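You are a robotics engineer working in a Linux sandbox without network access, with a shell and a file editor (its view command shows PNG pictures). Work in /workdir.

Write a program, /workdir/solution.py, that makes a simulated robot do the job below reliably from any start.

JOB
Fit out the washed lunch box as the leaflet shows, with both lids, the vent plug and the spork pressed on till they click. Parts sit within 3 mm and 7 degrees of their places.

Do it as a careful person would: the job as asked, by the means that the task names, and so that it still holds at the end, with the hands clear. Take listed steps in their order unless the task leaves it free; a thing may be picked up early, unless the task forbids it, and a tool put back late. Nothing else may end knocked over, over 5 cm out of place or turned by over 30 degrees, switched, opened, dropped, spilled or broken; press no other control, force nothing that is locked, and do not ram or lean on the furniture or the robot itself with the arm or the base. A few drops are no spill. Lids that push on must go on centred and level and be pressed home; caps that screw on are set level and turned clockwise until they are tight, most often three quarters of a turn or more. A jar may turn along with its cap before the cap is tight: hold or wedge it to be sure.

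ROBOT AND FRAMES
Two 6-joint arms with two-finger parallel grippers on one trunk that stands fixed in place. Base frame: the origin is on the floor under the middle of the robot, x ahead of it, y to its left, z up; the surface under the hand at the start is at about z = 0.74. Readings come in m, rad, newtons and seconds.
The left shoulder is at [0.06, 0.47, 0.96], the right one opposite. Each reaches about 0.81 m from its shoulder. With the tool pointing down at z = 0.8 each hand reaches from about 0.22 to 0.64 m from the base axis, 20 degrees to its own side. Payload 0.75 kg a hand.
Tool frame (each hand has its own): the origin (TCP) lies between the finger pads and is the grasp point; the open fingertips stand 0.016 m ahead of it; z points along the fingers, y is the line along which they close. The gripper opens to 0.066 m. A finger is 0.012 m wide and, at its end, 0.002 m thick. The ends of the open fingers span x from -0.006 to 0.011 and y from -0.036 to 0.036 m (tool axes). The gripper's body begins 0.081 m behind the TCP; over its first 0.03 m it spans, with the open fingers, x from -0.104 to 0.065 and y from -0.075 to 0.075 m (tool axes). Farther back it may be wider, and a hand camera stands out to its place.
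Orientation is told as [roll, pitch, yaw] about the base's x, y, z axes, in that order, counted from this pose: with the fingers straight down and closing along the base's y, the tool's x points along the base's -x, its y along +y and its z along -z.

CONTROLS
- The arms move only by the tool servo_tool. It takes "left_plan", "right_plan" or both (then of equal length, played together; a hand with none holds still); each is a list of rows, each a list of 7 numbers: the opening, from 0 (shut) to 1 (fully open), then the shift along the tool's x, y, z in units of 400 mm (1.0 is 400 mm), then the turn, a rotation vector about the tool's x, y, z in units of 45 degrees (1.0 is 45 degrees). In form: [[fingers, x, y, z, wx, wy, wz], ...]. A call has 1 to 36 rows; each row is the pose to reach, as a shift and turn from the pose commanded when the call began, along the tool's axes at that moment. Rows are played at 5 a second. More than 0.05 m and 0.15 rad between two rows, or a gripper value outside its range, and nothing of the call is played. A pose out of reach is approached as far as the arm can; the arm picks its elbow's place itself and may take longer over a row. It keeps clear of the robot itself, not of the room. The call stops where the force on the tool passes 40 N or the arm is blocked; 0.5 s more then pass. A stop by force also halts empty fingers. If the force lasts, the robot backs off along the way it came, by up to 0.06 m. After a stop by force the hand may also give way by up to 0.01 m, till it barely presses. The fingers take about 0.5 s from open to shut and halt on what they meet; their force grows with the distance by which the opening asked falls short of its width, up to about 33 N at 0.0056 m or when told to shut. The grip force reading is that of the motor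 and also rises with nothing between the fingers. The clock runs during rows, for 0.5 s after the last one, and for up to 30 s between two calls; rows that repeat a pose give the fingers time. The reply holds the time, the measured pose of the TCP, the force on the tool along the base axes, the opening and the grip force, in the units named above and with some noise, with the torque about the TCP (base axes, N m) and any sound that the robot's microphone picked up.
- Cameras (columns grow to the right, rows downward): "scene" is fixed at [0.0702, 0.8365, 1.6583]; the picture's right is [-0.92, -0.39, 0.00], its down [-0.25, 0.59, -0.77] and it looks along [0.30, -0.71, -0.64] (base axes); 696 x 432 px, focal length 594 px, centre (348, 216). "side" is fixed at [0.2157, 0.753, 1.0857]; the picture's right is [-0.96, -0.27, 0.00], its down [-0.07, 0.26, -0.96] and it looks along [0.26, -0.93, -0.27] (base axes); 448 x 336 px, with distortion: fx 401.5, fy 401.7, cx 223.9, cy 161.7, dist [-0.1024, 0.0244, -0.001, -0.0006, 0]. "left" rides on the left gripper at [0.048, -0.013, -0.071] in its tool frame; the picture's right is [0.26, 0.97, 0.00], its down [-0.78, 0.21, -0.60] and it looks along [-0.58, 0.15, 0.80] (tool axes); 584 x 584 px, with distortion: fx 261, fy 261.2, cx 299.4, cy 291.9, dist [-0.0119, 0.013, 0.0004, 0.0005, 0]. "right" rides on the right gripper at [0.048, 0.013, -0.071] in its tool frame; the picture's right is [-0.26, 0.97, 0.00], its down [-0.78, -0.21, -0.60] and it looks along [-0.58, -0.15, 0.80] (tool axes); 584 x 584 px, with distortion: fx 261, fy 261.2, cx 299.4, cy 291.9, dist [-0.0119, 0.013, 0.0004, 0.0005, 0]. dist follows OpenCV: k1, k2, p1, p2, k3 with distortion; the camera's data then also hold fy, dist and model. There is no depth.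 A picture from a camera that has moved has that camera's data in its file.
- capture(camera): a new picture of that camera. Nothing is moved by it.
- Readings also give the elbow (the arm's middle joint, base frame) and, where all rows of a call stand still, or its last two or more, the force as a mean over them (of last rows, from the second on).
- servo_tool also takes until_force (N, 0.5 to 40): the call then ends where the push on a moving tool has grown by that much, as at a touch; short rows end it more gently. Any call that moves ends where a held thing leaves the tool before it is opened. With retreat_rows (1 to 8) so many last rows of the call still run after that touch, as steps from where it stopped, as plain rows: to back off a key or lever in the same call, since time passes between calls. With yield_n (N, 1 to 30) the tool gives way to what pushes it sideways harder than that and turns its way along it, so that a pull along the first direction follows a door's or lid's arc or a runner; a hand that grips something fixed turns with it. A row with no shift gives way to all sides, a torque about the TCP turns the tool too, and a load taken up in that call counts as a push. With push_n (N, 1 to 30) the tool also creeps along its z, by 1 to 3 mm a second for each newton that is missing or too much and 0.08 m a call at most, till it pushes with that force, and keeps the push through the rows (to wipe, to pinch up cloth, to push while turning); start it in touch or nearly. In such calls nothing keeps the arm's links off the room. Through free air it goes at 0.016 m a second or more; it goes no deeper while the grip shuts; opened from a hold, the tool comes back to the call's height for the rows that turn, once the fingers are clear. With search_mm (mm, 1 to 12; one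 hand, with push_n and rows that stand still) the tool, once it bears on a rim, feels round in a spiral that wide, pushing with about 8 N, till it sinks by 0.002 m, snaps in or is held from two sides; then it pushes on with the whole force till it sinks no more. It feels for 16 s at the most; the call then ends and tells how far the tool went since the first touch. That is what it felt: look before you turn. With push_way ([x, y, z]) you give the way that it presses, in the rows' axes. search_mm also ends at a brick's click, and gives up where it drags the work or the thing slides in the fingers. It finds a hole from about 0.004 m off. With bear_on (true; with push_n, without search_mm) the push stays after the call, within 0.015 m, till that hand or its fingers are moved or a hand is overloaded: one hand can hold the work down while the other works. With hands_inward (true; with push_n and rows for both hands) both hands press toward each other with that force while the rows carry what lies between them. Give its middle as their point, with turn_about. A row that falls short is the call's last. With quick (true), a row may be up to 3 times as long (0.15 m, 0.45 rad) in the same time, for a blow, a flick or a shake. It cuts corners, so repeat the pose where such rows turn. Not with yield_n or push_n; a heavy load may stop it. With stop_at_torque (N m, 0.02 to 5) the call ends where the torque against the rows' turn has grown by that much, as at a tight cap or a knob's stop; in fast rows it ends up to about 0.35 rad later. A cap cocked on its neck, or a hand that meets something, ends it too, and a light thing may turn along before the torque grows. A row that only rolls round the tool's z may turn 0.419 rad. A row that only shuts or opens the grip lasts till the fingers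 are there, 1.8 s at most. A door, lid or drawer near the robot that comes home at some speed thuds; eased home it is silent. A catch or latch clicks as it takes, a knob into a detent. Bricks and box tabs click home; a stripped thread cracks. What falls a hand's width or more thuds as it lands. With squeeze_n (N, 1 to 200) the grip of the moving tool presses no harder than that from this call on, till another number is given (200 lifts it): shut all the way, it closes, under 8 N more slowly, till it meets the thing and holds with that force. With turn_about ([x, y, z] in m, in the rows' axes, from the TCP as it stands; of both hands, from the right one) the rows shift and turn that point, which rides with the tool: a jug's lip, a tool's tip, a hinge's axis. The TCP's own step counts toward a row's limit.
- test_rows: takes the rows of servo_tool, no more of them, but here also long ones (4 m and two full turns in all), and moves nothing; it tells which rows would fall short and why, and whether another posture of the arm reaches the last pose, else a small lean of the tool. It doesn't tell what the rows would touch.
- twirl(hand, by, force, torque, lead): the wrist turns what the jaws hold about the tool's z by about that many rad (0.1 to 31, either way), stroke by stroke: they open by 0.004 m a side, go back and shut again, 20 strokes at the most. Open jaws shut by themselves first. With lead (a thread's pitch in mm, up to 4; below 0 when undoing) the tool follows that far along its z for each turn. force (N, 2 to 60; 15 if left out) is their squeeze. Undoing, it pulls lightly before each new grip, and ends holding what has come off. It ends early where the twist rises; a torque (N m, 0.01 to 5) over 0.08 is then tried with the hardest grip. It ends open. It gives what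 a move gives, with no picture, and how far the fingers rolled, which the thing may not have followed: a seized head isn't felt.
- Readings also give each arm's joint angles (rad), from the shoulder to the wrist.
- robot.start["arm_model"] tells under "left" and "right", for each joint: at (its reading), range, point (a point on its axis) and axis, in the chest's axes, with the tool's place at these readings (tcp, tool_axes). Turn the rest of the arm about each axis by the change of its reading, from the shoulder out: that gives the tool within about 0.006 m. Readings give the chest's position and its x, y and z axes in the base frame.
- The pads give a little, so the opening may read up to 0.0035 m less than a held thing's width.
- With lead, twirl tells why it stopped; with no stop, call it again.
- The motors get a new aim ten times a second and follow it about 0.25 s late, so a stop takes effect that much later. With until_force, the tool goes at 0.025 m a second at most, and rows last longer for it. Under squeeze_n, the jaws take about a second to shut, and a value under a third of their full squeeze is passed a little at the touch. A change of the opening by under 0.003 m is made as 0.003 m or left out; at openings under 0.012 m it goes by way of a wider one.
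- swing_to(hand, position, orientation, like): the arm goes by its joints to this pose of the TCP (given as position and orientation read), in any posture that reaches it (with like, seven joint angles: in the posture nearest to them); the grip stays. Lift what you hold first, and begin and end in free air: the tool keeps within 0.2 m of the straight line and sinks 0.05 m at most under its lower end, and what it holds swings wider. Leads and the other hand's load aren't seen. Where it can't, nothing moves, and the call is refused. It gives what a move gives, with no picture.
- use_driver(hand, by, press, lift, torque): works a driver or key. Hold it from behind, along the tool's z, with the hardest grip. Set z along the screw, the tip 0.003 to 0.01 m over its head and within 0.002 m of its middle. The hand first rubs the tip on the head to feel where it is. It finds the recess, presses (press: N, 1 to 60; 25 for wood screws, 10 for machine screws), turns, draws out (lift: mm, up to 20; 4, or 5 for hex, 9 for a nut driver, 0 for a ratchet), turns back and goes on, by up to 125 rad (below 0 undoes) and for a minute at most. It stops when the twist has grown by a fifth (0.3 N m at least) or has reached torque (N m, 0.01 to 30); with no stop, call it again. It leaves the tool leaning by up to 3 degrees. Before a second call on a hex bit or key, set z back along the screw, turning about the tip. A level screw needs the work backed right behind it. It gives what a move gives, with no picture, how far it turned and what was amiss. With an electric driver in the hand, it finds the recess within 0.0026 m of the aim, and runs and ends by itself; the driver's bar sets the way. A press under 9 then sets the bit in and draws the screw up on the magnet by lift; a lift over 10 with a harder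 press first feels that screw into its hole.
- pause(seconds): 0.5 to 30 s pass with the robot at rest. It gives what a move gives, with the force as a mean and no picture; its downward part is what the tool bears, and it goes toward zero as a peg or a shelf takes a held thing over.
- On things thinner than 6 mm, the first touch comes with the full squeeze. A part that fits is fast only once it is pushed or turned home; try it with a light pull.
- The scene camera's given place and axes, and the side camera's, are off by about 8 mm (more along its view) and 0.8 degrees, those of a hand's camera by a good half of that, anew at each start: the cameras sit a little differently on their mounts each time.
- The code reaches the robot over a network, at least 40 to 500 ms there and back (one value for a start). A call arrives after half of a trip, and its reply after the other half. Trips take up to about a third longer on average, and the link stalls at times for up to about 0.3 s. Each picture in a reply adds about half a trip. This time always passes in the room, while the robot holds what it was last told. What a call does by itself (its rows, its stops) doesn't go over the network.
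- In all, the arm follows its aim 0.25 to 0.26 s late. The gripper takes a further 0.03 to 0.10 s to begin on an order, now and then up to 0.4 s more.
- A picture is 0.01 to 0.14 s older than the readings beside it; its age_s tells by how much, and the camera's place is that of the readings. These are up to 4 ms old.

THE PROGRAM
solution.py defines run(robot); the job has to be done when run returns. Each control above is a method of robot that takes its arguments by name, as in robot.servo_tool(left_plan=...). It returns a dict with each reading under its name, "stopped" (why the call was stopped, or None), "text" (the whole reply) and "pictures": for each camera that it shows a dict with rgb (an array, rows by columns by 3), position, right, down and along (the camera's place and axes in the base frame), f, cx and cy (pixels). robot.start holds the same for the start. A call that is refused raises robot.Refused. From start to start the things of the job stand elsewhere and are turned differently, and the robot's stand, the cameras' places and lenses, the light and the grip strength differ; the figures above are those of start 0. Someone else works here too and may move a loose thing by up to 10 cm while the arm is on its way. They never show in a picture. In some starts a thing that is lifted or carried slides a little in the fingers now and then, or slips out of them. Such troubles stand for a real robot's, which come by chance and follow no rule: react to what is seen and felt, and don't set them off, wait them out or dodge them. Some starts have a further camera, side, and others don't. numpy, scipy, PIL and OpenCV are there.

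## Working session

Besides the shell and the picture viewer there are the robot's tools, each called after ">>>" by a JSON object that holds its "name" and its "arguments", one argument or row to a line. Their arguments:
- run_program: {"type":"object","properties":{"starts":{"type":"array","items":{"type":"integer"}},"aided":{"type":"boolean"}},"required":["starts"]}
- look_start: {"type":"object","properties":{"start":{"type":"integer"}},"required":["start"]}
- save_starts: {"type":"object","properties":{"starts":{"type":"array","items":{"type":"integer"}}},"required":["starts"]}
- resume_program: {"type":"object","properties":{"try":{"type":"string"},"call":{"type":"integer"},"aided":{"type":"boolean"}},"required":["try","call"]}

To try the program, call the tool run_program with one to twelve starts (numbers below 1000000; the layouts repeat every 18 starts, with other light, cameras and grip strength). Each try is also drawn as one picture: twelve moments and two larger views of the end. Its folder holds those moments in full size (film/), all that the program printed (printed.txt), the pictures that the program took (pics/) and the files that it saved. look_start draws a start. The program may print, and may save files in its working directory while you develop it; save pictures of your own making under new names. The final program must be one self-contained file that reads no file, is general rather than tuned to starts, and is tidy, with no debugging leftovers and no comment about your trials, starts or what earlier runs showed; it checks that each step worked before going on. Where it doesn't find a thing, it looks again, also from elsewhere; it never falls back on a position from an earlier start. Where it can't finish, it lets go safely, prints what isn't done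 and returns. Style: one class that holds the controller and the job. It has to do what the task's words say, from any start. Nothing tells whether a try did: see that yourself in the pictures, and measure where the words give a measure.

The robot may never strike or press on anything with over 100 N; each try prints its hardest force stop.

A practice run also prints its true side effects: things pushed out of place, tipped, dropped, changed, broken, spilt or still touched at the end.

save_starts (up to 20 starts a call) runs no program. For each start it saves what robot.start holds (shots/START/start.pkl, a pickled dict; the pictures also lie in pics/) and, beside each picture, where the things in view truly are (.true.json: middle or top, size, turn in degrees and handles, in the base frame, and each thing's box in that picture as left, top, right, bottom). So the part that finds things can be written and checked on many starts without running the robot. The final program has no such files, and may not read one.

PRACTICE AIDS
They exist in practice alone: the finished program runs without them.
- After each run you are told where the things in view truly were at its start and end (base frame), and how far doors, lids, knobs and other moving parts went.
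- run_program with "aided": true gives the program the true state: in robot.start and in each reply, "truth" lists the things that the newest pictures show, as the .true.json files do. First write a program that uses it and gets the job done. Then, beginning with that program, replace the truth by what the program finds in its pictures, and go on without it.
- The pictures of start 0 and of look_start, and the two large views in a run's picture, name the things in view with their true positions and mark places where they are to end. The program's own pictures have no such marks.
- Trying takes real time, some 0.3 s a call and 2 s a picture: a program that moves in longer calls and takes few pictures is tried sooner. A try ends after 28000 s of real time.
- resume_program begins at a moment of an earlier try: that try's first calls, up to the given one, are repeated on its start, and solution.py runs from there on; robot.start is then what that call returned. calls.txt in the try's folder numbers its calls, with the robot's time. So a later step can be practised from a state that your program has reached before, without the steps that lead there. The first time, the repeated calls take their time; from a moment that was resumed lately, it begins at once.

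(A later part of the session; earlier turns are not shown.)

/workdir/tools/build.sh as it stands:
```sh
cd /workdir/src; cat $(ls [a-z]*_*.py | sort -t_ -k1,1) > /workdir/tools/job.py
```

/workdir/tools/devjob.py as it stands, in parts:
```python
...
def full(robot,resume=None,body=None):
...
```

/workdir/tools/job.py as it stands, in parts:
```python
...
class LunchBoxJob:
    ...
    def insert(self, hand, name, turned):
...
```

```bash
cd /workdir; cat src/e_plan.py
```

```text
    # ------------------------------------------------------------ planning

    def clearance(self, poses, opening, scene):
        """How far the gripper stays from the things when it comes down to these poses."""
        points, room = gripper(opening)
        least = (apply(poses, points)[..., 2] - room).min(-1) - TABLE + 0.002
        for name, pose in scene.items():
            if norm(poses[..., :2, 3] - pose[:2, 3], axis=-1).min() > 0.28:
                continue
            local = np.float32(apply(inv(pose) @ poses, points))
            for low, high in SHAPES[name].solids:
                radius = 0 if SHAPES[name].symmetry else high[0]
                x, y = (abs(local[..., k] - (low[k] + high[k]) / 2) - (high[k] - low[k]) / 2 + radius for k in (0, 1))
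                beside = np.hypot(np.maximum(x, 0), np.maximum(y, 0)) + np.minimum(np.maximum(x, y), 0) - radius
                least = np.minimum(least, (np.maximum(beside, local[..., 2] - high[2]) - room).min(-1))
        return least

    def crowding(self, poses, opening, scene):
        gap = self.clearance(poses, opening, scene)
        return np.where(gap > 0.5 * MM, 3 * ramp(gap, 6 * MM, 0) ** 2, np.inf)

    def strain(self, hand, poses, lift, grips=np.eye(4)):
        """Cost of tool poses, or of grips on things at these poses, and of lifting from them:
        a stretched arm and a leaning tool are clumsy."""
        wrist = (poses[..., :3, :] @ (grips @ (0, 0, -WRIST_TO_TOOL, 1))[..., None])[..., 0]
        wrist -= SHOULDER[hand] + self.arms[hand].errors[6:9]
        stretch = np.maximum(norm(wrist, axis=-1), norm(wrist + (0, 0, lift), axis=-1))
        slant, down = ((poses[..., 2, :] * grips[..., axis]).sum(-1) for axis in (1, 2))
        cost = (np.maximum(stretch - 0.56, 0) / 0.015) ** 2 + 12 * (1 + down) + 200 * slant ** 2
        return np.where((stretch < 0.6) & (down < -0.55) & (abs(slant) < 0.45), cost, np.inf)

    def access(self, hand, tools, lift, opening, scene):
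        """Cost of coming down to these tool poses."""
        cost = self.strain(hand, tools, lift)
        near = np.isfinite(cost)
        if near.any():
            tools = tools[near]
            joints = self.joints_for(hand, np.array([tools, raised(tools, lift)]))
            free = ((joints > JOINT_LOW) & (joints < JOINT_HIGH)).all((0, 2)) & (self.gap_to_leaflet(tools) > 0.012)
            cost[near] += np.where(free, 0.08 * joints[0, :, 5] ** 2 + self.crowding(tools, opening, scene), np.inf)
        return cost

    def others(self, name):
        return {other: pose for other, pose in self.scene().items() if other != name}

    def grips_at(self, name, pose):
        """Tool poses of each grip on each of a thing's equal turns."""
        return (pose @ SHAPES[name].turns)[:, None] @ self.handling[name].grips

    def pick_cost(self, hand, name):
        how = self.handling[name]
        return self.access(hand, self.grips_at(name, self.where[name]), LIFT, how.width + how.gap, self.others(name))

    def put_cost(self, hand, name, target, lift):
        how = self.handling[name]
        return self.access(hand, self.grips_at(name, target), lift, how.width + how.release, self.others(name))

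    def plan(self, name, target, lift, picks):
        """The best way to take a thing to the target with one grip, or None."""
        plans = []
        for hand, pick in picks.items():
            if np.isfinite(pick).any():
                put = self.put_cost(hand, name, target, lift)
                costs = pick.min(0) + put.min(0)
                best, turns = costs.argmin(), SHAPES[name].turns
                plans.append(SimpleNamespace(
                    hand=hand, cost=costs[best], grip=self.handling[name].grips[best],
                    source=self.where[name] @ turns[pick[:, best].argmin()], turn=turns[put[:, best].argmin()]))
        return min((plan for plan in plans if np.isfinite(plan.cost)), key=lambda plan: plan.cost, default=None)

    def plan_fitting(self, name):
        place = SEATS[name]
        return self.plan(name, raised(self.seat_pose(name), place.drop), place.stops[0] - place.drop, self.picks(name))

    def picks(self, name):
        return {hand: self.pick_cost(hand, name) for hand in HANDS}

    def seat_pose(self, name, box=None):
        """Where a part belongs, with the box where it is or at these poses."""
        host = SEATS[name].host
        if host == "box":
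            return (self.where["box"] if box is None else box) @ SEATS[name].pose
        return (self.scene()[host] if box is None else self.seat_pose(host, box)) @ SEATS[name].pose

    @staticmethod
    def apart(name, poses, other, pose):
        """Gap between the footprints of two things, at least."""
        offset = inv(pose) @ poses
        turned, shift = offset[..., :2, :2], offset[..., :2, 3]
        own, theirs = SHAPES[name].size[:2] / 2, SHAPES[other].size[:2] / 2
        along_theirs = abs(shift) - theirs - (abs(turned) @ own if SHAPES[name].symmetry else own)
        along_own = (abs(np.einsum("...ij,...i->...j", turned, shift)) - own
                     - (theirs @ abs(turned) if SHAPES[other].symmetry else theirs))
        return np.maximum(along_theirs, along_own).max(-1)

    def table_spots(self, name, pitch, half_width, yaws):
        """Poses at which a thing stands well on the table and short of the leaflet."""
        x, y, yaw = (values.ravel() for values in np.meshgrid(
            np.arange(0.24, 0.6, pitch), np.arange(-half_width, half_width, pitch), yaws))
        poses = level(x, y, TABLE, yaw)
        corners = grid((-500, 500), (-500, 500), 0) * SHAPES[name].size
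        return poses[(apply(inv(self.table_edge) @ poses, corners)[..., 0].min(-1) > 0.012)
                     & (apply(inv(self.leaflet) @ poses, corners)[..., 0].max(-1) < -0.03)]

    def reach_cost(self, hand, name, poses, lift, crowding=0):
        """Cost of each grip at each of many poses, by the arm's reach alone."""
        grips = SHAPES[name].turns[:, None] @ self.handling[name].grips
        return np.concatenate([(self.strain(hand, batch[:, None, None], lift, grips) + crowding).min(1)
                               for batch in np.array_split(poses, 1 + len(poses) // 200)])

    def fitting_cost(self, name, boxes):
        """Cost of fitting a part with the box at each of these poses; a small part may be put down on the way."""
        order = list(SEATS)
        home = level(0, 0)
        scene = {"box": home, **{part: self.seat_pose(part, home) for part in order[:order.index(name)]}}
        tools = self.grips_at(name, raised(self.seat_pose(name, home), SEATS[name].drop))
        crowding = self.crowding(tools, self.handling[name].width + self.handling[name].release, scene)
        picks = np.array([pick.min(0) for pick in self.picks(name).values()])[:, None]
        puts = np.array([self.reach_cost(hand, name, self.seat_pose(name, boxes), SEATS[name].stops[0], crowding)
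                         for hand in HANDS])
        detour = 4 + min(picks.min(), 10) if name in SMALL_PARTS else 30
        return np.minimum((picks + puts).min((0, 2)), np.minimum(detour + puts.min((0, 2)), 60))

    def rehearse(self, box, in_the_way):
        """Cost of the rest of the job with the box at this pose, with all obstacles and joint limits."""
        future, cost = copy(self), 0
        future.where = {name: pose for name, pose in {**self.where, "box": box}.items() if name not in in_the_way}
        future.fitted = dict(self.fitted)
        for name in (name for name in SEATS if name not in self.fitted):
            place, seat = SEATS[name], future.seat_pose(name)
            puts = np.array([future.put_cost(hand, name, raised(seat, place.drop), place.stops[0] - place.drop).min(0)
                             for hand in HANDS])
            picks = np.zeros_like(puts) if name in in_the_way else np.array([pick.min(0) for pick in future.picks(name).values()])
            detour = 4 + picks.min() + puts.min() if name in SMALL_PARTS else np.inf
            cost += min((picks + puts).min(), detour, 60)
            future.fitted[name] = inv(box) @ seat
            future.where.pop(name, None)
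        return cost

    def work_place(self):
        """Where the box should stand for the arms to reach what is left to do, and the parts in the way."""
        boxes = self.table_spots("box", 0.012, 0.13, np.arange(0, 360, 15) * DEG)
        boxes = np.concatenate([[self.where["box"]], boxes[boxes[:, 0, 3] < 0.5]])
        blocks = {name: self.apart("box", boxes, name, pose) < ROOM.get(name, 0.025)
                  for name, pose in self.where.items() if name != "box"}
        picks = self.picks("box")
        moving = 3 + sum(np.where(block, 4 if name in SMALL_PARTS else np.inf, 0) for name, block in blocks.items())
        moving[0] = 0
        free = np.flatnonzero(np.isfinite(moving))
        cost = moving[free] + sum(self.fitting_cost(name, boxes[free]) for name in SEATS if name not in self.fitted)
        cost[1:] += np.min([(pick.min(0) + self.reach_cost(hand, "box", boxes[free[1:]], LIFT)).min(1)
                            for hand, pick in picks.items()], 0) / 2
        rehearsed = {}
        while len(rehearsed) < 30 and free[cost.argmin()] not in rehearsed:
            index = free[cost.argmin()]
            in_the_way = [name for name, block in blocks.items() if index and block[index]]
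            plan = self.plan("box", boxes[index], LIFT, picks) if index else SimpleNamespace(cost=0)
            exact = moving[index] + plan.cost / 2 + self.rehearse(boxes[index], in_the_way) if plan else 500
            offsets = inv(boxes[index]) @ boxes[free]
            alike = (norm(offsets[:, :2, 3], axis=1) < 0.03) & (abs(yaw_of(offsets)) < 5 * DEG)
            cost[alike] = np.maximum(cost[alike], exact + 0.01 * (free[alike] != index))
            rehearsed[index] = exact, boxes[index] if index else None, in_the_way
        return min(rehearsed.values(), key=lambda entry: entry[0])[1:]

    def free_spots(self, name, box, span):
        """Poses on the table, turned by up to the span, that are clear of everything, and how cramped they are."""
        spots = self.table_spots(name, 0.02, 0.34, np.arange(0, span or 1, 30) * DEG)
        scene = list(self.others(name).items()) + [("box", box)]
        gap = np.min([self.apart(name, spots, other, pose) for other, pose in scene], 0)
        return spots[gap > 0.028], 3 * ramp(gap[gap > 0.028], 0.06, 0.028)

    def resting_place(self, name, box):
        """A free spot to which a small part can be taken, and from which it can be fitted."""
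        spots, cost = self.free_spots(name, box, SHAPES[name].symmetry)
        picks, seat = self.picks(name), self.seat_pose(name, box)[None]
        rests = {hand: self.reach_cost(hand, name, spots, LIFT) for hand in HANDS}
        cost += np.min([(picks[hand].min(0) + rests[hand]).min(1) for hand in HANDS], 0)
        tidy = 10 * ramp(-self.handling[name].grips[:, 2, 2], np.cos(15 * DEG), np.cos(40 * DEG))
        onward = [(rests[hand] + tidy + self.reach_cost(hand, name, seat, SEATS[name].stops[0])).min(1) for hand in HANDS]
        cost += np.minimum(np.min(onward, 0), 20) + 3 * norm(spots[:, :2, 3] - self.scene()[name][:2, 3], axis=1)
        for spot in spots[np.argsort(cost)[:20]]:
            plan = self.plan(name, spot, LIFT, picks)
            if plan:
                return spot, plan
        return None, None

    def prospect(self, name, spot):
        """Cost of going on with a part from this spot: of fitting it, or of taking it to stand it up."""
        future = copy(self)
        future.where, future.lying, future.handling = dict(self.where), dict(self.lying), dict(self.handling)
        future.lay(name, spot)
        if future.has_fallen(name):
            from_the_top = future.handling[name].grips[:, 2, 2] < -0.6
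            return min(pick[:, from_the_top].min() for pick in future.picks(name).values())
        plan = future.plan_fitting(name)
        return min(plan.cost, 20) if plan else 20

    def righting_place(self, name, box):
        """A free spot on which a fallen part can be stood up, or else be laid handily for that."""
        picks = self.picks(name)
        for tilts in ((0,), (90, -90) if SHAPES[name].symmetry == 360 else (90,)):
            spots, cost = self.free_spots(name, box, 360 if tilts[0] else SHAPES[name].symmetry)
            spots = np.concatenate([spots @ resting(name, tilt * DEG) for tilt in tilts])
            cost = np.tile(cost, len(tilts)) + 10 * np.maximum(0.34 - spots[:, 0, 3], 0)
            reach = np.min([(picks[hand].min(0) + self.reach_cost(hand, name, spots, LIFT)).min(1) for hand in HANDS], 0)
            order = np.argsort(cost + reach)[:np.isfinite(reach).sum()]
            options = []
            for index in order[np.unique(np.geomspace(1, len(order), 120).astype(int)) - 1] if len(order) else ():
                plan = self.plan(name, spots[index], LIFT, picks)
                total = cost[index] + plan.cost + self.prospect(name, spots[index]) if plan else np.inf
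                if np.isfinite(total):
                    options.append((total, spots[index], plan))
            if options:
                return min(options, key=lambda option: option[0])[1:]
        return None, None

    def racked(self):
        return [name for name in DIVIDERS if name in self.where and name not in self.handled]

    def rack_cost(self, shift):
        """Cost of taking the dividers out of the rack if it were shifted so."""
        racked = {name: shift @ self.where[name] for name in self.racked()}
        scene, cost = {**self.scene(), **racked, "rack": shift @ self.where["rack"]}, 0
        for name, pose in racked.items():
            how, others = self.handling[name], {other: scene[other] for other in scene if other != name}
            cost += min(40, *(self.access(hand, self.grips_at(name, pose), LIFT, how.width + how.gap, others).min()
                              for hand in HANDS))
        return cost

    def plan_towing(self):
        """How to draw the rack a little nearer by one of its dividers, or None if that gains nothing."""
        plans, still = [], self.rack_cost(np.eye(4))
        around = {name: pose for name, pose in self.where.items() if name not in (*self.racked(), "rack")}
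        name = min(self.racked(), key=lambda name: self.where[name][0, 3])
        pose, how = self.where[name], self.handling[name]
        tilts = np.arange(-8, 9, 2) * DEG
        tools = (self.grips_at(name, pose).reshape(-1, 1, 4, 4) @ frame(position=PAD) @ frame(about(0, tilts))
                 @ frame(position=-PAD))
        picks = {hand: (self.access(hand, tools, LIFT, how.width + how.gap, self.others(name)) + 200 * tilts ** 2).ravel()
                 for hand in HANDS}
        tools = tools.reshape(-1, 4, 4)
        for way, yaw in np.mgrid[-40:41:10, -21:22:7].reshape(2, -1).T * (MM, DEG):
            shift = pose @ level(0, way, 0, yaw) @ inv(pose)
            rack = shift @ self.where["rack"]
            offset = inv(self.rack_home) @ rack
            if (norm(offset[:2, 3]) > 0.042 or abs(yaw_of(offset)) > 22 * DEG or rack[0, 3] > self.where["rack"][0, 3]
                    or any(self.apart("rack", rack, other, place) < 0.008 for other, place in around.items())):
                continue
            gain = still - self.rack_cost(shift) - 20 * abs(way) - 2 * abs(yaw)
            for hand, pick in picks.items() if gain > 3 else ():
                costs = pick + self.access(hand, shift @ tools, LIFT, how.width + how.gap, around)
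                plans.append(SimpleNamespace(hand=hand, name=name, grip=inv(pose) @ tools[costs.argmin()],
                                             way=way, yaw=yaw, cost=0.2 * costs.min() - gain))
        return min((plan for plan in plans if plan.cost < 0), key=lambda plan: plan.cost, default=None)
```

```bash
cd /workdir; cat src/f_hand.py
```

```text
    # ------------------------------------------------------------ handling

    def track(self, view, name, radius=0.012):
        """Update a thing's pose from a picture, searching within the radius; tells whether it is there."""
        pose = self.at_rest(name)
        fit = unmoved = self.fit(view, name, pose, UNMOVED)
        if radius and (fit.support < 0.9 or fit.count < 80):
            fits = [self.search(view, name, pose, radius)]
            if max(fit.support, fits[0].support) < 0.8:
                fits += [self.fit(view, name, level(x * MM, y * MM, 0) @ pose) for x in (-5, 5) for y in (-5, 5)]
            fit = max([unmoved] + fits, key=lambda fit: fit.merit + 4 * (fit is unmoved))
        self.note("track", name, fit.count, fit.support, step_of(inv(self.scene()[name]) @ fit.pose), fit.doubt, fit.bleed, "" if fit is unmoved else "wide")  #dev
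        if not self.credible(name, fit):
            return False
        self.record(name, fit.pose)
        return True

    def turned_round(self, view, name):
        """Tell the ends of a part apart by where its colour shows; true if they had been mistaken."""
        if SHAPES[name].symmetry != 360 or name == "box" or self.has_fallen(name):
            return False
        pieces, pose = SHAPES[name].pieces, self.scene()[name]
        flipped = self.fit(view, name, pose @ frame(about(2, np.pi))).pose
        evidence = (2 * ramp(self.colour_map(view, pieces[0].colour, True), 0.1, 0.6) - 1) * (1 - view.fingers)
        scores = [np.sum(evidence * self.paint(view, [apply(inv(self.camera(view)) @ each, piece.points)
                                                      for piece in pieces if piece.colour == pieces[0].colour]))
                  for each in (pose, flipped)]
        self.note("flip", float(scores[0] - scores[1]))  #dev
        if scores[1] < scores[0] + 10:
            return False
        self.record(name, flipped)
        return True

    def check_grip(self, view, jostled=False):
        """Measure how the held thing lies in the fingers; tells whether it has slid or tilted there."""
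        arm, tool = self.arms[view.hand], self.true_pose(view.hand, view.joints)
        pads, believed, fresh = tool @ frame(position=PAD - (0, 0, 0.003)), tool @ inv(arm.grip), not arm.in_view
        if not self.holds(view.hand):
            raise RuntimeError(f"the {arm.held} has slipped out of the fingers")

        def refit(drop, tilt, spread, reaches):
            start = raised(pads, -drop * MM) @ frame(about(1, tilt * DEG))
            fit = self.fit(view, arm.held, start @ inv(pads) @ believed, spread, pivot=start, reaches=reaches)
            fit.merit = fit.count * fit.support * (1 - 0.003 * abs(drop) - 0.005 * abs(tilt) - 0.05 * (drop * tilt != 0))
            return fit

        fit = steady = refit(0, 0, PICKED, (7, 4, 2.5)) if fresh else refit(0, 0, IN_HAND, (3, 2.5))
        if steady.support < 0.8:
            tilts = (0, -4, 4, -8, 8, -14, 14, -22, 22) if jostled or steady.support < 0.4 else (0,)
            best = max((refit(drop, tilt, PICKED if fresh else SLIPPED, (4, 2.5))
                        for drop in (0, 3, 6, 9, 12, -3, -6) for tilt in tilts), key=lambda fit: fit.merit)
            slip = step_of(inv(pads) @ best.pose @ inv(believed) @ pads)
            self.note("  other", best.count, best.support, slip)  #dev
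            if (best.support > max(0.7, steady.support + 0.1) and best.count > max(0.75 * arm.in_view, steady.count)
                    and (fresh or norm(slip[:3]) > 2.5 * MM or abs(slip[4]) > 3 * DEG)):
                fit = best
        self.note("grip", arm.held, steady.count, steady.support, steady.step, steady.bleed, "" if fit is steady else "SLID")  #dev
        if fit.support < 0.25:
            raise RuntimeError(f"the {arm.held} lies askew in the fingers")
        if fit.support > 0.7 and (fresh or fit is not steady):
            spin = 0 if SHAPES[arm.held].symmetry else yaw_of(inv(believed) @ fit.pose)
            arm.grip, arm.in_view = frame(about(2, spin)) @ inv(fit.pose) @ tool, fit.count
        return fit is not steady

    def holds(self, hand):
        return self.reading[hand + "_width"] > 0.8 * MM

    def straddle(self, hand, name, grip):
        """Bring the open fingers down on both sides of a thing; returns the tool's goal."""
        goal, how = self.where[name] @ grip, self.handling[name]
        self.travel(hand, raised(goal, SAFE_HEIGHT - goal[2, 3]))
        self.set_opening(hand, how.width + how.gap)
        self.move(hand, raised(goal, LIFT))
        view = self.look(hand)
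        if not self.track(view, name) or self.turned_round(view, name):
            raise RuntimeError(f"the {name} does not lie as expected")
        goal = self.where[name] @ grip
        self.approach(hand, raised(goal, LIFT - 0.012), 2 * MM)
        if not self.lower(hand, goal, 1 * MM) and self.miss(hand)[2] < -0.0035:
            raise RuntimeError(f"the fingers do not get down beside the {name}")
        if how.sink:
            self.lower(hand, raised(goal, -how.sink), 3 * MM, 0.002)
        self.relax(hand)
        return goal

    def pick(self, name, plan):
        hand, arm, how = plan.hand, self.arms[plan.hand], self.handling[name]
        self.lying[name] = self.lying.get(name, np.eye(4)) @ inv(self.where[name]) @ plan.source
        self.where[name] = plan.source
        self.handled.add(name)
        goal = self.straddle(hand, name, plan.grip)
        along = (inv(goal) @ self.tool(hand))[:3, 3] * (1, 0, 1)
        width = self.set_opening(hand, 0)
        tilt = turn_of((inv(goal) @ self.tool(hand))[:3, :3])[1]
        self.note("closed", width / MM, np.r_[along], tilt / DEG, self.reading[hand + "_gripper_force"])  #dev
        if abs(width - how.width + MM) > 2 * MM + how.sink / 3:
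            raise RuntimeError(f"the fingers did not close on the {name}")
        arm.held, arm.grip = name, plan.grip @ frame(about(1, tilt), along)
        arm.source, arm.in_view = self.where.pop(name), 0
        self.rise(hand, LIFT)
        arm.goal = raised(goal, LIFT)
        self.check_grip(self.look(hand))

    def carry(self, hand, target):
        """Take the held thing over the top of everything to above the target, turning it on the way."""
        arm, shoulder = self.arms[hand], SHOULDER[hand]
        start, goal = arm.goal, target @ arm.grip
        height = max(SAFE_HEIGHT - 0.02, goal[2, 3] + 0.012)
        first, last = (self.joints_for(hand, pose) for pose in (start, goal))
        swing = yaw_of(goal[:, 1:]) - yaw_of(start[:, 1:])
        tilt = turn_of(about(2, swing) @ start[:3, :3] @ goal[:3, :3].T)
        rough = (last - first)[0] - (last - first)[5]
        swing = rough + wrap(swing - rough)
        share = np.linspace(0, 1, 4 + int(max(abs(swing), norm(tilt)) / 0.2))
        ends = [complex(*(pose[:2, 3] - shoulder[:2])) for pose in (start, goal)]
        spots = ends[0] * (ends[1] / ends[0]) ** share
        poses = frame(about(2, swing * (share - 1)) @ turn(np.outer(1 - share, tilt)) @ goal[:3, :3],
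                      np.c_[spots.real + shoulder[0], spots.imag + shoulder[1], np.full(len(share), height)])
        self.make_way(hand)
        self.move(hand, *(self.within_reach(hand, pose) for pose in poses))

    def track_veiled_box(self, view, afresh):
        """Update the box's pose from its outline, which shows faintly through the held lid."""
        seen_from, box = inv(self.camera(view)) @ self.scene()["lid"], flatten(self.where["box"], TABLE)
        opaque = self.paint(view, [apply(seen_from, piece.points) for piece in SHAPES["lid"].pieces])
        view.fingers = view.fingers | cv2.dilate(opaque, np.ones((21, 21), np.uint8))
        shifts = (0, -5 * MM, 5 * MM) if afresh else (0,)
        fit = max((self.fit_pieces(view, VEILED_BOX, box @ level(x, y, 0), STANDING if afresh else UNMOVED,
                                   self.others("box"), reaches=(8 if afresh else 4, 4, 2.5))
                   for x in shifts for y in shifts), key=lambda fit: fit.merit)
        self.note("veiled", fit.count, fit.support, step_of(inv(self.where["box"]) @ fit.pose), fit.doubt, fit.bleed)  #dev
        if not self.credible("box", fit) or fit.doubt[:2].max() > 0.6 * MM:
            return False
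        self.where["box"] = fit.pose
        return True

    def beacon(self):
        """The thing by which the box is located."""
        return "lid" if "lid" in self.fitted else "box"

    def sight(self, hand, afresh=False, jostled=False):
        """Look at the held part and its host; tells whether the part has slid in the fingers.
        Close to its place the part may hide the host."""
        view, name = self.look(hand), self.arms[hand].held
        slid, host = self.check_grip(view, jostled), self.beacon()
        close = (self.scene()[name] - self.seat_pose(name))[2, 3] < SEATS[name].stops[0] - 0.008
        if name == "lid":
            seen = close or self.track_veiled_box(view, afresh) or not afresh
        else:
            seen = self.track(view, host, 0 if close else 0.03 if afresh else 0.012) or close
        if not seen:
            raise RuntimeError(f"the {host} is not where it was")
        return slid

    def line_up(self, hand, offset, height, tolerance, jostled=False):
        """Hold the part at this height over its place, as the camera sees the two."""
        arm = self.arms[hand]
        for _ in range(4):
            self.approach(hand, raised(self.seat_pose(arm.held) @ offset, height) @ arm.grip, tolerance)
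            self.sight(hand, jostled=jostled)
            arm.goal = raised(self.seat_pose(arm.held) @ offset, height) @ arm.grip
            miss = self.miss(hand)
            self.note("line up", height / MM, miss)  #dev
            if norm(miss[:2]) < 2.5 * tolerance and norm(miss[3:]) < 3 * DEG:
                self.lower(hand, arm.goal, tolerance)
                return
        raise RuntimeError(f"the {arm.held} does not line up with its place")

    def height_over_seat(self, hand):
        """How far the held part's underside is above its place; a tilt counts for a little,
        as the part may give in the fingers."""
        name = self.arms[hand].held
        corners = grid((-500, 500), (-500, 500), 0) * SHAPES[name].size
        heights = apply(inv(self.seat_pose(name)) @ self.scene()[name], corners)[:, 2]
        return min(heights.max(), heights.mean() + 0.0012 + 0.1 * (name in DIVIDERS))

    def slide_in(self, hand, offset, jostled):
        """Bring the part down to its place, looking on the way; tells whether it got there."""
        arm, place = self.arms[hand], SEATS[self.arms[hand].held]

        def goal(height, skew=0.0):
            return raised(self.seat_pose(arm.held) @ offset @ frame(about(2, skew)), height) @ arm.grip

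        if place.skew:
            skew = max((-place.skew, place.skew), key=lambda skew: self.slack(hand, goal(place.stops[0], skew)))
            self.line_up(hand, offset @ frame(about(2, skew)), place.stops[0], 1 * MM, jostled)
            if not self.lower(hand, goal(place.stops[1], skew), 1 * MM, 0.005) or self.sight(hand):
                return False
            self.move(hand, goal(place.stops[1]))
            if self.sight(hand):
                return False
            self.lower(hand, goal(place.stops[1]), 0.6 * MM, 0.003)
            if self.lower(hand, goal(0.03), 1.5 * MM, 0.003):
                self.lower(hand, goal(place.drop or -0.008), 3 * MM, 0.005)
        else:
            self.line_up(hand, offset, place.stops[0], 1.5 * MM, jostled)
            self.line_up(hand, offset, place.stops[1], 0.7 * MM)
            self.lower(hand, goal(-0.008), 3 * MM, 0.003)
            self.check_grip(self.look(hand), jostled=True)
        self.note("sunk", self.height_over_seat(hand) / MM, step_of(inv(self.seat_pose(arm.held) @ offset) @ self.scene()[arm.held]))  #dev
        return self.height_over_seat(hand) < place.within

    def press(self, hand, most, travel):
        """Push straight down, harder and harder, till it clicks or the tool has sunk too far."""
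        arm, snaps, start = self.arms[hand], self.snaps, self.tool(hand)[2, 3]
        give = -jacobian(hand, self.joints(hand), self.working_point(hand))[2] / STIFFNESS
        for _ in range(16):
            wanted = most - self.reading[hand + "_wrist_force"][2]
            if self.snaps > snaps or wanted < 1 or self.tool(hand)[2, 3] < start - travel:
                break
            if not self.follow(hand, [arm.aim + min(wanted, 5 if wanted > 12 else 3) * give]):
                break
            self.note("  press", self.miss(hand), self.reading[hand + "_wrist_force"])  #dev
        self.relax(hand)

    def release(self, hand):
        """Let go and draw the hand up."""
        arm, how = self.arms[hand], self.handling[self.arms[hand].held]
        self.relax(hand)
        arm.held = arm.grip = None
        self.set_opening(hand, how.width + how.release)
        self.rise(hand, 0.045)
        arm.goal = raised(arm.goal, 0.045)

    def push_home(self, name):
        """Press with the shut fingertips on the top of a part that has entered its place."""
        tools = self.scene()[name] @ PRESSING[name]
        costs = {hand: self.access(hand, tools, LIFT, 0, self.others(name)) + 8 * ramp(-tools[:, 2, 2], 1, 0.7)
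                 + 0.2 * norm(tools - self.arms[hand].goal, axis=(1, 2)) for hand in HANDS}
        hand = min(costs, key=lambda hand: costs[hand].min())
        if np.isinf(costs[hand].min()):
            raise RuntimeError(f"the {name} cannot be pressed")
        arm, spot, snaps = self.arms[hand], PRESSING[name][costs[hand].argmin()], self.snaps
        self.set_opening(hand, 0)
        self.travel(hand, raised(self.scene()[name] @ spot, LIFT))
        if not self.track(self.look(hand), self.beacon()):
            raise RuntimeError(f"the {self.beacon()} is not where it was")
        goal = self.scene()[name] @ spot
        self.approach(hand, raised(goal, 0.009), 1 * MM)
        self.lower(hand, raised(goal, -0.008 - SEATS[name].drop), 3 * MM, 0.003)
        if self.miss(hand)[2] < -0.012 - SEATS[name].drop - SEATS[name].within:
            raise RuntimeError(f"something is in the way over the {name}")
        self.press(hand, 38 if SEATS[name].clicks else 10, 0.006)
        self.rise(hand, LIFT)
        arm.goal = raised(goal, LIFT)
        if self.snaps > snaps:
            self.clicked.add(name)

    def click_in(self, hand):
        """Press the held part on; tells whether it has clicked, or is deep enough to stay by itself."""
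        snaps = self.snaps
        self.press(hand, 34, self.height_over_seat(hand) + 0.003)
        if self.snaps == snaps:
            self.check_grip(self.look(hand), jostled=True)
        return self.snaps > snaps or self.height_over_seat(hand) < 0.0045

    def insert(self, hand, name, turned):
        place, snaps = SEATS[name], self.snaps
        for attempt, (x, y) in enumerate(((0, 0), (0, 0), (0, 1.5), (0, -1.5), (1.5, 0), (-1.5, 0))):
            if not attempt or name == "lid":
                hover = raised(self.seat_pose(name) @ turned, place.stops[0])
                aside = 0.04 * (hover @ self.arms[hand].grip)[:3, 0] * (1, 1, 0) * (name == "lid")
                self.carry(hand, frame(position=aside) @ hover)
                self.sight(hand, afresh=True, jostled=attempt > 0)
            entered = self.slide_in(hand, level(x * MM, y * MM, 0) @ turned, attempt > 0)
            if self.snaps > snaps or (entered and (not place.clicks or self.click_in(hand))):
                break
            self.note("BLOCKED")  #dev
            self.rise(hand, place.stops[0] + 0.008 - (self.scene()[name] - self.seat_pose(name))[2, 3])
        else:
            raise RuntimeError(f"the {name} does not go into its place")
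        self.release(hand)
        self.fitted[name] = inv(self.where["box"]) @ self.seat_pose(name)
        if self.snaps > snaps:
            self.clicked.add(name)
        self.note("snaps", self.snaps - snaps)  #dev

    def measure(self, name, roll=0.0):
        """Look how a part lies in its place; tells whether it is there. A divider, which may have
        jammed in its guides, is looked at from the side."""
        seat, jams = self.seat_pose(name), [(0, 0)]
        target = seat[:3, 3] + (0, 0, 0.03)
        hand = min(HANDS, key=lambda hand: norm(target - self.arms[hand].goal[:3, 3]))
        if name in DIVIDERS:
            outward = target - SHOULDER[hand]
            target = target - 0.08 * np.sign(outward @ seat[:3, 1]) * np.cos(roll) * seat[:3, 1]
            roll = wrap(2 * (yaw_of(seat) - np.arctan2(outward[1], outward[0]))) / 2
            jams += [(height, tilt) for height in (3, 6, 9, 12, 16) for tilt in (0, -5, 5)]
        view = self.look_at(hand, target, 0.17, roll=roll)
        if not self.track(view, self.beacon(), 0.03):
            raise RuntimeError(f"the {self.beacon()} is not where it was")
        seat = self.seat_pose(name)
        fits = [self.fit(view, name, raised(seat, height * MM) @ frame(about(1, tilt * DEG)),
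                         GUIDED if name in DIVIDERS else SEATED, reaches=(4, 3, 2.5)) for height, tilt in jams]
        if name not in DIVIDERS:
            fits.append(self.search(view, name, seat, 0.015, spread=SEATED * (4, 4, 1, 1, 1, 3)))
        fit = max(fits, key=lambda fit: fit.merit * (1.15 if fit is fits[0] else 1))
        self.note("measure", name, fits[0].count, fits[0].support, fit.count, fit.support, step_of(inv(seat) @ fit.pose), fit.doubt)  #dev
        if fit.support < 0.4 or fit.count < 12:
            return False
        if name not in self.clicked:
            self.fitted[name] = inv(self.where["box"]) @ fit.pose
        return True

    def is_near_seat(self, name, shift, height, angle):
        """Whether a part is within this shift, height and angle of its place."""
        offsets = inv(self.seat_pose(name) @ SHAPES[name].turns) @ self.scene()[name]
        twist = abs(yaw_of(offsets)).min() if SHAPES[name].symmetry else 0
        return (norm(offsets[0, :2, 3]) < shift and abs(offsets[0, 2, 3]) < height
                and np.hypot(twist, lean_of(offsets[0])) < angle)

    def set_down(self, hand, target):
        """Lower the held thing from above the target till it rests, and let it go."""
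        name, goal = self.arms[hand].held, target @ self.arms[hand].grip
        self.approach(hand, raised(goal, 0.008), 2 * MM)
        self.lower(hand, raised(goal, -0.008), 4 * MM, 0.003)
        self.release(hand)
        self.lay(name, target)

    def shift(self, name, target, plan):
        """Take a thing to another place on the table, and see where it has come to rest."""
        self.pick(name, plan)
        self.carry(plan.hand, target @ plan.turn)
        self.check_grip(self.look(plan.hand))
        self.set_down(plan.hand, target @ plan.turn)
        if name in RIGHTING or not self.track(self.look(plan.hand), name):
            self.locate(name)

    def tow(self, plan):
        """Draw the rack along by a divider that stands between its pegs."""
        hand, arm, how = plan.hand, self.arms[plan.hand], self.handling[plan.name]
        self.straddle(hand, plan.name, plan.grip)
        start = self.where[plan.name]
        width = self.set_opening(hand, 0)
        self.note("tow", width / MM, plan.way / MM, plan.yaw / DEG)  #dev
        if self.holds(hand):
            self.rise(hand, 0.004)
            for share in (0.25, 0.5, 0.75, 1):
                self.move(hand, start @ level(0, share * plan.way, 0.004, share * plan.yaw) @ plan.grip)
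                self.note("  towed", self.miss(hand), self.reading[hand + "_wrist_force"])  #dev
            self.lower(hand, raised(arm.goal, -0.004), 4 * MM, 0.003)
            shift = flatten(self.tool(hand) @ inv(plan.grip), start[2, 3]) @ inv(start)
            self.where.update({name: shift @ self.where[name] for name in (*self.racked(), "rack")})
        self.relax(hand)
        self.set_opening(hand, how.width + how.gap)
        self.rise(hand, LIFT)
        arm.goal = raised(arm.goal, LIFT)
```

```bash
cd /workdir; cat src/g_job.py; cat tools/clean.py; cat tools/lf.sh
```

```text
    # ------------------------------------------------------------ the job

    def bring_rack_in_reach(self):
        for _ in range(2):
            if "rack" not in self.where or self.rack_cost(np.eye(4)) < 5:
                return
            for name in ("rack", *self.racked()):
                self.locate(name)
            self.rack_home = self.where["rack"] if self.rack_home is None else self.rack_home
            plan = self.plan_towing()
            if not plan:
                return
            self.tow(plan)

    def put_aside(self, name, box):
        """Take a part to a spot that is handy for going on with it, and clear of the box's place."""
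        spot, plan = (self.righting_place if self.has_fallen(name) else self.resting_place)(name, box)
        if not plan:
            raise RuntimeError(f"there is no way to move the {name}")
        self.note("===== aside", name, plan.hand, plan.cost, spot[:3, 3], lean_of(spot) / DEG, lean_of(plan.grip) / DEG)  #dev
        self.shift(name, spot, plan)

    def arrange(self):
        """Bring the rack and the box to where the arms can work with them."""
        self.bring_rack_in_reach()
        place, in_the_way = self.work_place()
        if place is None:
            return
        for name in in_the_way:
            self.locate(name)
            self.put_aside(name, place)
        self.locate("box")
        plan = self.plan("box", place, LIFT, self.picks("box"))
        if not plan:
            raise RuntimeError("the box is out of reach")
        self.shift("box", place, plan)

    def prepare(self, name):
        """Plan how to fit a part, standing it up and moving it or the box first where that is needed."""
        for _ in range(3):
            if self.has_fallen(name):
                self.put_aside(name, self.where["box"])
        if self.has_fallen(name):
            raise RuntimeError(f"the {name} does not stay upright")
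        plan = self.plan_fitting(name)
        if name in SMALL_PARTS and (not plan or plan.cost > 6):
            self.put_aside(name, self.where["box"])
            if self.has_fallen(name):
                raise RuntimeError(f"the {name} has fallen over")
            plan = self.plan_fitting(name)
        if not plan:
            self.arrange()
            plan = self.plan_fitting(name)
        if not plan:
            raise RuntimeError(f"the {name} is out of reach")
        return plan

    def sits(self, name):
        return name in self.clicked if SEATS[name].clicks else self.is_near_seat(name, 2.5 * MM, 2.5 * MM, 5 * DEG)

    def has_entered(self, name):
        return name in PRESSING and self.is_near_seat(name, 3.5 * MM, SEATS[name].within + 2 * MM, 10 * DEG)

    def fit_part(self, name):
        """Put a part in, press it home where that is needed, and see that it sits."""
        if name not in self.fitted:
            self.locate(name)
            if self.sits(name) or self.has_entered(name):
                self.fitted[name] = inv(self.where["box"]) @ self.where.pop(name)
        if name not in self.fitted:
            plan = self.prepare(name)
            self.note("=====", name, plan.hand, plan.cost, np.degrees(np.arcsin(plan.grip[2, 0])))  #dev
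            self.pick(name, plan)
            self.insert(plan.hand, name, plan.turn)
        for pushes in range(3):
            if not (self.measure(name) or self.measure(name, np.pi) or name in self.clicked):
                break
            if self.sits(name):
                self.fitted[name] = inv(self.where["box"]) @ self.seat_pose(name)
                self.done.append(name)
                return
            if pushes == 2 or not self.has_entered(name):
                break
            self.push_home(name)
        self.lay(name, self.where["box"] @ self.fitted.pop(name))
        raise RuntimeError(f"the {name} does not sit in its place")

    def let_go(self):
        """After a setback, draw the hands up, and put back what is still held."""
        for hand, arm in self.arms.items():
            if arm.held and not self.holds(hand):
                name, arm.held = arm.held, None
                self.lay(name, flatten(self.tool(hand) @ inv(arm.grip), TABLE))
            if not arm.held:
                self.set_opening(hand, min(self.reading[hand + "_width"] + 0.01, FULL_OPENING))
            if self.tool(hand)[2, 3] < SAFE_HEIGHT - 0.04:
                self.rise(hand, 0.04)
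                arm.goal = self.tool(hand)
            if arm.held:
                self.carry(hand, arm.source)
                self.set_down(hand, arm.source)

    def persist(self, step, *arguments):
        for attempt in range(7):
            try:
                if attempt:
                    self.let_go()
                    self.locate(self.beacon())
                return step(*arguments)
            except (RuntimeError, self.robot.Refused) as setback:
                print(f"Setback: {setback}")
                if "is not to be found" in str(setback): raise  #dev
        raise RuntimeError("too many setbacks")

    def run(self):
        try:
            self.survey()
            self.stage("survey")  #dev
            self.persist(self.arrange)
            self.stage("arrange")  #dev
            for name in SEATS:
                self.persist(self.fit_part, name)
                self.stage(name)  #dev
            print("The lunch box is fitted out.")
        except (RuntimeError, self.robot.Refused) as trouble:
            print(f"Given up, {trouble}. Not done:", ", ".join(name for name in SEATS if name not in self.done))
        self.withdraw()

    def withdraw(self):
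        """Get both hands empty and clear of the table."""
        for _ in range(3):
            try:
                self.let_go()
                for hand in HANDS:
                    self.transfer(hand, PARKED[hand])
                return
            except (RuntimeError, self.robot.Refused) as setback:
                print(f"Setback: {setback}")
"""the self-contained program"""
import re
s=open('/workdir/tools/job.py').read()
s=re.sub(r'        return self\.view_of\(hand, picture.*#dev\n\n    def view_of.*#dev\n','',s)
s=re.sub(r'        return self\.judge\(.*#dev\n\n    def judge.*#dev\n','',s)
s=''.join(l for l in s.splitlines(True) if not l.rstrip().endswith('#dev'))
s=re.sub(r'\n{3,}(?=    )','\n\n',s)
s=s.rstrip()+'\n\n\ndef run(robot):\n    LunchBoxJob(robot).run()\n'
open('/workdir/tools/final.py','w').write(s)
for r in "$@"; do echo "#### $r"; grep -E "MARK|measure|Setback|SLID|BLOCKED|TRUE|=====|sunk|closed|STOPPED|heard|tow |Given|Trace|Error" /workdir/runs/$r/full.txt | cut -c1-${W:-150}; done
```

```bash
cd /workdir; cat > solution.py <<'E'
import sys; sys.path.insert(0,'/workdir/tools')
from devjob import *
def run(robot): full(robot)
E
cp solution.py tools/stub.py; sh tools/build.sh; cd tools; python clean.py; python -c "import final; print('ok')"; df -h /workdir | tail -1; du -sh /workdir/runs
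```

```text
ok
/dev/vda        252G  5.7G   76G   7% /
4.1G	/workdir/runs
```

>>> {"name": "run_program", "arguments": {
  "starts": [4,6,10,11,15,17],
  "aided": true
}}

```text
start 4: the program ran to its end; ended at 644 s after 469 calls; force stops 0; side effects: none; picture: runs/034_start4/film.png
truly, at the start (base frame, m): lunch box middle [0.463, -0.058, 0.77], turned -36.0 degrees; dressing pot middle [0.452, 0.288, 0.76], turned -3.0 degrees; long divider middle [0.556, 0.185, 0.774], turned -83.0 degrees; short divider middle [0.516, 0.18, 0.774], turned -83.0 degrees; ice pack middle [0.316, 0.262, 0.751], turned 156.0 degrees; dressing pot lid middle [0.359, 0.153, 0.746], turned 75.0 degrees; lunch box lid middle [0.644, -0.345, 0.757], turned 79.0 degrees; vent plug middle [0.293, -0.068, 0.75], turned -57.0 degrees; spork middle [0.43, -0.305, 0.757], turned -65.0 degrees; spork rest middle [0.428, -0.3, 0.746], turned -65.0 degrees; peg rack middle [0.537, 0.183, 0.755], turned -83.0 degrees
truly, at the end (base frame, m): lunch box middle [0.383, 0.04, 0.77], turned 30.0 degrees; dressing pot middle [0.44, 0.04, 0.764], turned -34.0 degrees; long divider middle [0.392, 0.046, 0.768], turned 120.0 degrees; short divider middle [0.426, 0.065, 0.768], turned 30.0 degrees; ice pack middle [0.347, 0.019, 0.755], turned -151.0 degrees; dressing pot lid middle [0.44, 0.04, 0.782], turned 59.0 degrees; lunch box lid middle [0.383, 0.04, 0.811], turned 30.0 degrees; vent plug middle [0.365, 0.071, 0.814], turned 65.0 degrees; spork middle [0.401, 0.009, 0.81], turned 30.0 degrees; juice jug middle [0.37, 0.556, 0.774], turned -90.0 degrees; dust cover middle [0.545, 0.575, 0.778], turned -90.0 degrees; spork rest middle [0.428, -0.3,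 0.746], turned -65.0 degrees; juicer motor base middle [0.48, 0.775, 0.779], turned -90.0 degrees; peg rack middle [0.54, 0.183, 0.755], turned -82.0 degrees
The lunch box is fitted out.

start 6: the program ran to its end; ended at 661 s after 529 calls; force stops 0; side effects: none; picture: runs/034_start6/film.png
truly, at the start (base frame, m): lunch box middle [0.543, -0.138, 0.77], turned -93.0 degrees; dressing pot middle [0.378, -0.136, 0.76], turned -16.0 degrees; long divider middle [0.471, 0.063, 0.774], turned -77.0 degrees; short divider middle [0.431, 0.054, 0.774], turned -77.0 degrees; ice pack middle [0.499, 0.191, 0.751], turned -76.0 degrees; dressing pot lid middle [0.34, 0.125, 0.746], turned 79.0 degrees; lunch box lid middle [0.503, -0.37, 0.757], turned -64.0 degrees; vent plug middle [0.278, -0.292, 0.75], turned -103.0 degrees; spork middle [0.364, -0.382, 0.757], turned -94.0 degrees; peg rack middle [0.452, 0.058, 0.755], turned -77.0 degrees; spork rest middle [0.364, -0.377, 0.746], turned -94.0 degrees
truly, at the end (base frame, m): lunch box middle [0.343, 0.018, 0.77], turned -75.0 degrees; dressing pot middle [0.328, -0.037, 0.764], turned -49.0 degrees; long divider middle [0.346, 0.008, 0.768], turned 15.0 degrees; short divider middle [0.356, -0.03, 0.768], turned -75.0 degrees; ice pack middle [0.332, 0.059, 0.755], turned -75.0 degrees; dressing pot lid middle [0.328, -0.037, 0.782], turned 125.0 degrees; lunch box lid middle [0.343, 0.018, 0.811], turned -75.0 degrees; vent plug middle [0.378, 0.027, 0.814], turned -92.0 degrees; spork middle [0.309, 0.009, 0.81], turned -75.0 degrees; spork rest middle [0.364, -0.377, 0.746], turned -94.0 degrees
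The lunch box is fitted out.

start 10: the program ran to its end; ended at 834 s after 590 calls; force stops 0; side effects: none; picture: runs/034_start10/film.png
truly, at the start (base frame, m): lunch box middle [0.509, -0.091, 0.77], turned -179.0 degrees; dressing pot middle [0.318, 0.125, 0.76], turned 62.0 degrees; long divider middle [0.577, 0.12, 0.774], turned -104.0 degrees; short divider middle [0.537, 0.129, 0.774], turned -104.0 degrees; ice pack middle [0.428, 0.322, 0.751], turned 163.0 degrees; dressing pot lid middle [0.329, 0.021, 0.746], turned -21.0 degrees; lunch box lid middle [0.481, -0.3, 0.757], turned -88.0 degrees; vent plug middle [0.36, -0.051, 0.75], turned -153.0 degrees; spork middle [0.326, -0.249, 0.757], turned -78.0 degrees; spork rest middle [0.325, -0.244, 0.746], turned -78.0 degrees; peg rack middle [0.559, 0.124, 0.755], turned -104.0 degrees
truly, at the end (base frame, m): lunch box middle [0.377, 0.016, 0.77], turned -151.0 degrees; dressing pot middle [0.32, 0.017, 0.764], turned 62.0 degrees; long divider middle [0.367, 0.01, 0.768], turned -61.0 degrees; short divider middle [0.333, -0.009, 0.768], turned -150.0 degrees; ice pack middle [0.414, 0.037, 0.755], turned -151.0 degrees; dressing pot lid middle [0.32, 0.017, 0.782], turned -17.0 degrees; lunch box lid middle [0.377, 0.016, 0.811], turned -151.0 degrees; vent plug middle [0.394, -0.016, 0.814], turned -172.0 degrees; spork middle [0.359, 0.047, 0.81], turned -150.0 degrees; juice jug middle [0.37, 0.556, 0.774], turned -90.0 degrees; dust cover middle [0.545, 0.575, 0.778], turned -90.0 degrees; spork rest middle [0.325, -0.244, 0.746], turned -78.0 degrees
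The lunch box is fitted out.

start 11: the program ran to its end; ended at 686 s after 527 calls; force stops 0; side effects: none; picture: runs/034_start11/film.png
truly, at the start (base frame, m): lunch box middle [0.454, -0.072, 0.77], turned -85.0 degrees; dressing pot middle [0.332, -0.114, 0.76], turned 94.0 degrees; long divider middle [0.587, 0.125, 0.774], turned -93.0 degrees; short divider middle [0.546, 0.127, 0.774], turned -93.0 degrees; ice pack middle [0.469, 0.274, 0.751], turned 145.0 degrees; dressing pot lid middle [0.303, -0.017, 0.746], turned 175.0 degrees; lunch box lid middle [0.519, -0.356, 0.757], turned 103.0 degrees; vent plug middle [0.485, -0.201, 0.75], turned -23.0 degrees; spork middle [0.351, -0.24, 0.757], turned -94.0 degrees; spork rest middle [0.352, -0.235, 0.746], turned -94.0 degrees
truly, at the end (base frame, m): lunch box middle [0.326, 0.034, 0.77], turned 92.0 degrees; dressing pot middle [0.353, 0.084, 0.764], turned -129.0 degrees; long divider middle [0.326, 0.045, 0.768], turned -178.0 degrees; short divider middle [0.324, 0.083, 0.768], turned -87.0 degrees; ice pack middle [0.328, -0.008, 0.755], turned 93.0 degrees; dressing pot lid middle [0.353, 0.084, 0.782], turned -132.0 degrees; lunch box lid middle [0.326, 0.034, 0.811], turned 92.0 degrees; vent plug middle [0.29, 0.033, 0.814], turned 43.0 degrees; spork middle [0.362, 0.035, 0.81], turned 92.0 degrees; juice jug middle [0.37, 0.557, 0.774], turned -90.0 degrees; dust cover middle [0.545, 0.575, 0.778], turned -90.0 degrees; spork rest middle [0.352, -0.235, 0.746], turned -94.0 degrees; juicer motor base middle [0.48, 0.775, 0.779], turned -90.0 degrees
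The lunch box is fitted out.

start 15: the program ran to its end; ended at 728 s after 536 calls; force stops 0; side effects: none; picture: runs/034_start15/film.png
truly, at the start (base frame, m): lunch box middle [0.409, -0.071, 0.77], turned 153.0 degrees; dressing pot middle [0.335, 0.324, 0.76], turned 24.0 degrees; long divider middle [0.545, 0.168, 0.774], turned -65.0 degrees; short divider middle [0.507, 0.151, 0.774], turned -65.0 degrees; ice pack middle [0.297, 0.123, 0.751], turned 9.0 degrees; dressing pot lid middle [0.39, 0.14, 0.746], turned -150.0 degrees; lunch box lid middle [0.475, -0.352, 0.757], turned 96.0 degrees; vent plug middle [0.611, -0.097, 0.75], turned -93.0 degrees; spork middle [0.299, -0.267, 0.757], turned -92.0 degrees; spork rest middle [0.299, -0.262, 0.746], turned -92.0 degrees; peg rack middle [0.527, 0.16, 0.755], turned -65.0 degrees
truly, at the end (base frame, m): lunch box middle [0.357, -0.019, 0.77], turned -180.0 degrees; dressing pot middle [0.308, 0.01, 0.764], turned -40.0 degrees; long divider middle [0.346, -0.02, 0.768], turned -90.0 degrees; short divider middle [0.307, -0.02, 0.768], turned 0.0 degrees; ice pack middle [0.4, -0.018, 0.755], turned -180.0 degrees; dressing pot lid middle [0.308, 0.01, 0.782], turned 162.0 degrees; lunch box lid middle [0.357, -0.019, 0.811], turned -180.0 degrees; vent plug middle [0.357, -0.055, 0.814], turned -44.0 degrees; spork middle [0.357, 0.017, 0.81], turned -180.0 degrees; juice jug middle [0.37, 0.557, 0.774], turned -90.0 degrees; dust cover middle [0.545, 0.575, 0.778], turned -90.0 degrees; spork rest middle [0.299, -0.262, 0.746], turned -91.0 degrees; juicer motor base middle [0.48, 0.775, 0.779], turned -90.0 degrees; peg rack middle [0.527, 0.16, 0.755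], turned -66.0 degrees
The lunch box is fitted out.

start 17: the program ran to its end; ended at 1136 s after 790 calls; force stops 0; side effects: none; picture: runs/034_start17/film.png
truly, at the start (base frame, m): lunch box middle [0.55, -0.173, 0.77], turned 3.0 degrees; dressing pot middle [0.554, 0.025, 0.76], turned -167.0 degrees; long divider middle [0.558, 0.138, 0.774], turned -104.0 degrees; short divider middle [0.518, 0.148, 0.774], turned -104.0 degrees; ice pack middle [0.418, 0.218, 0.751], turned 13.0 degrees; dressing pot lid middle [0.397, 0.025, 0.746], turned 94.0 degrees; lunch box lid middle [0.636, -0.424, 0.757], turned 27.0 degrees; vent plug middle [0.432, -0.037, 0.75], turned -34.0 degrees; spork middle [0.356, -0.246, 0.757], turned -83.0 degrees; spork rest middle [0.356, -0.242, 0.746], turned -83.0 degrees; peg rack middle [0.539, 0.143, 0.755], turned -104.0 degrees
truly, at the end (base frame, m): lunch box middle [0.369, 0.043, 0.77], turned 89.0 degrees; dressing pot middle [0.399, 0.091, 0.764], turned -158.0 degrees; long divider middle [0.369, 0.054, 0.768], turned 179.0 degrees; short divider middle [0.37, 0.093, 0.768], turned -91.0 degrees; ice pack middle [0.368, 0.001, 0.755], turned -91.0 degrees; dressing pot lid middle [0.399, 0.091, 0.782], turned 150.0 degrees; lunch box lid middle [0.369, 0.043, 0.811], turned 89.0 degrees; vent plug middle [0.333, 0.045, 0.814], turned -79.0 degrees; spork middle [0.405, 0.043, 0.81], turned 89.0 degrees; juice jug middle [0.42, 0.506, 0.774], turned -90.0 degrees; dust cover middle [0.595, 0.525, 0.778], turned -90.0 degrees; spork rest middle [0.356, -0.241, 0.746], turned -83.0 degrees; juicer motor base middle [0.53, 0.725, 0.779], turned -90.0 degrees
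Setback: the plug does not lie as expected
Setback: the long divider does not go into its place
The lunch box is fitted out.
```

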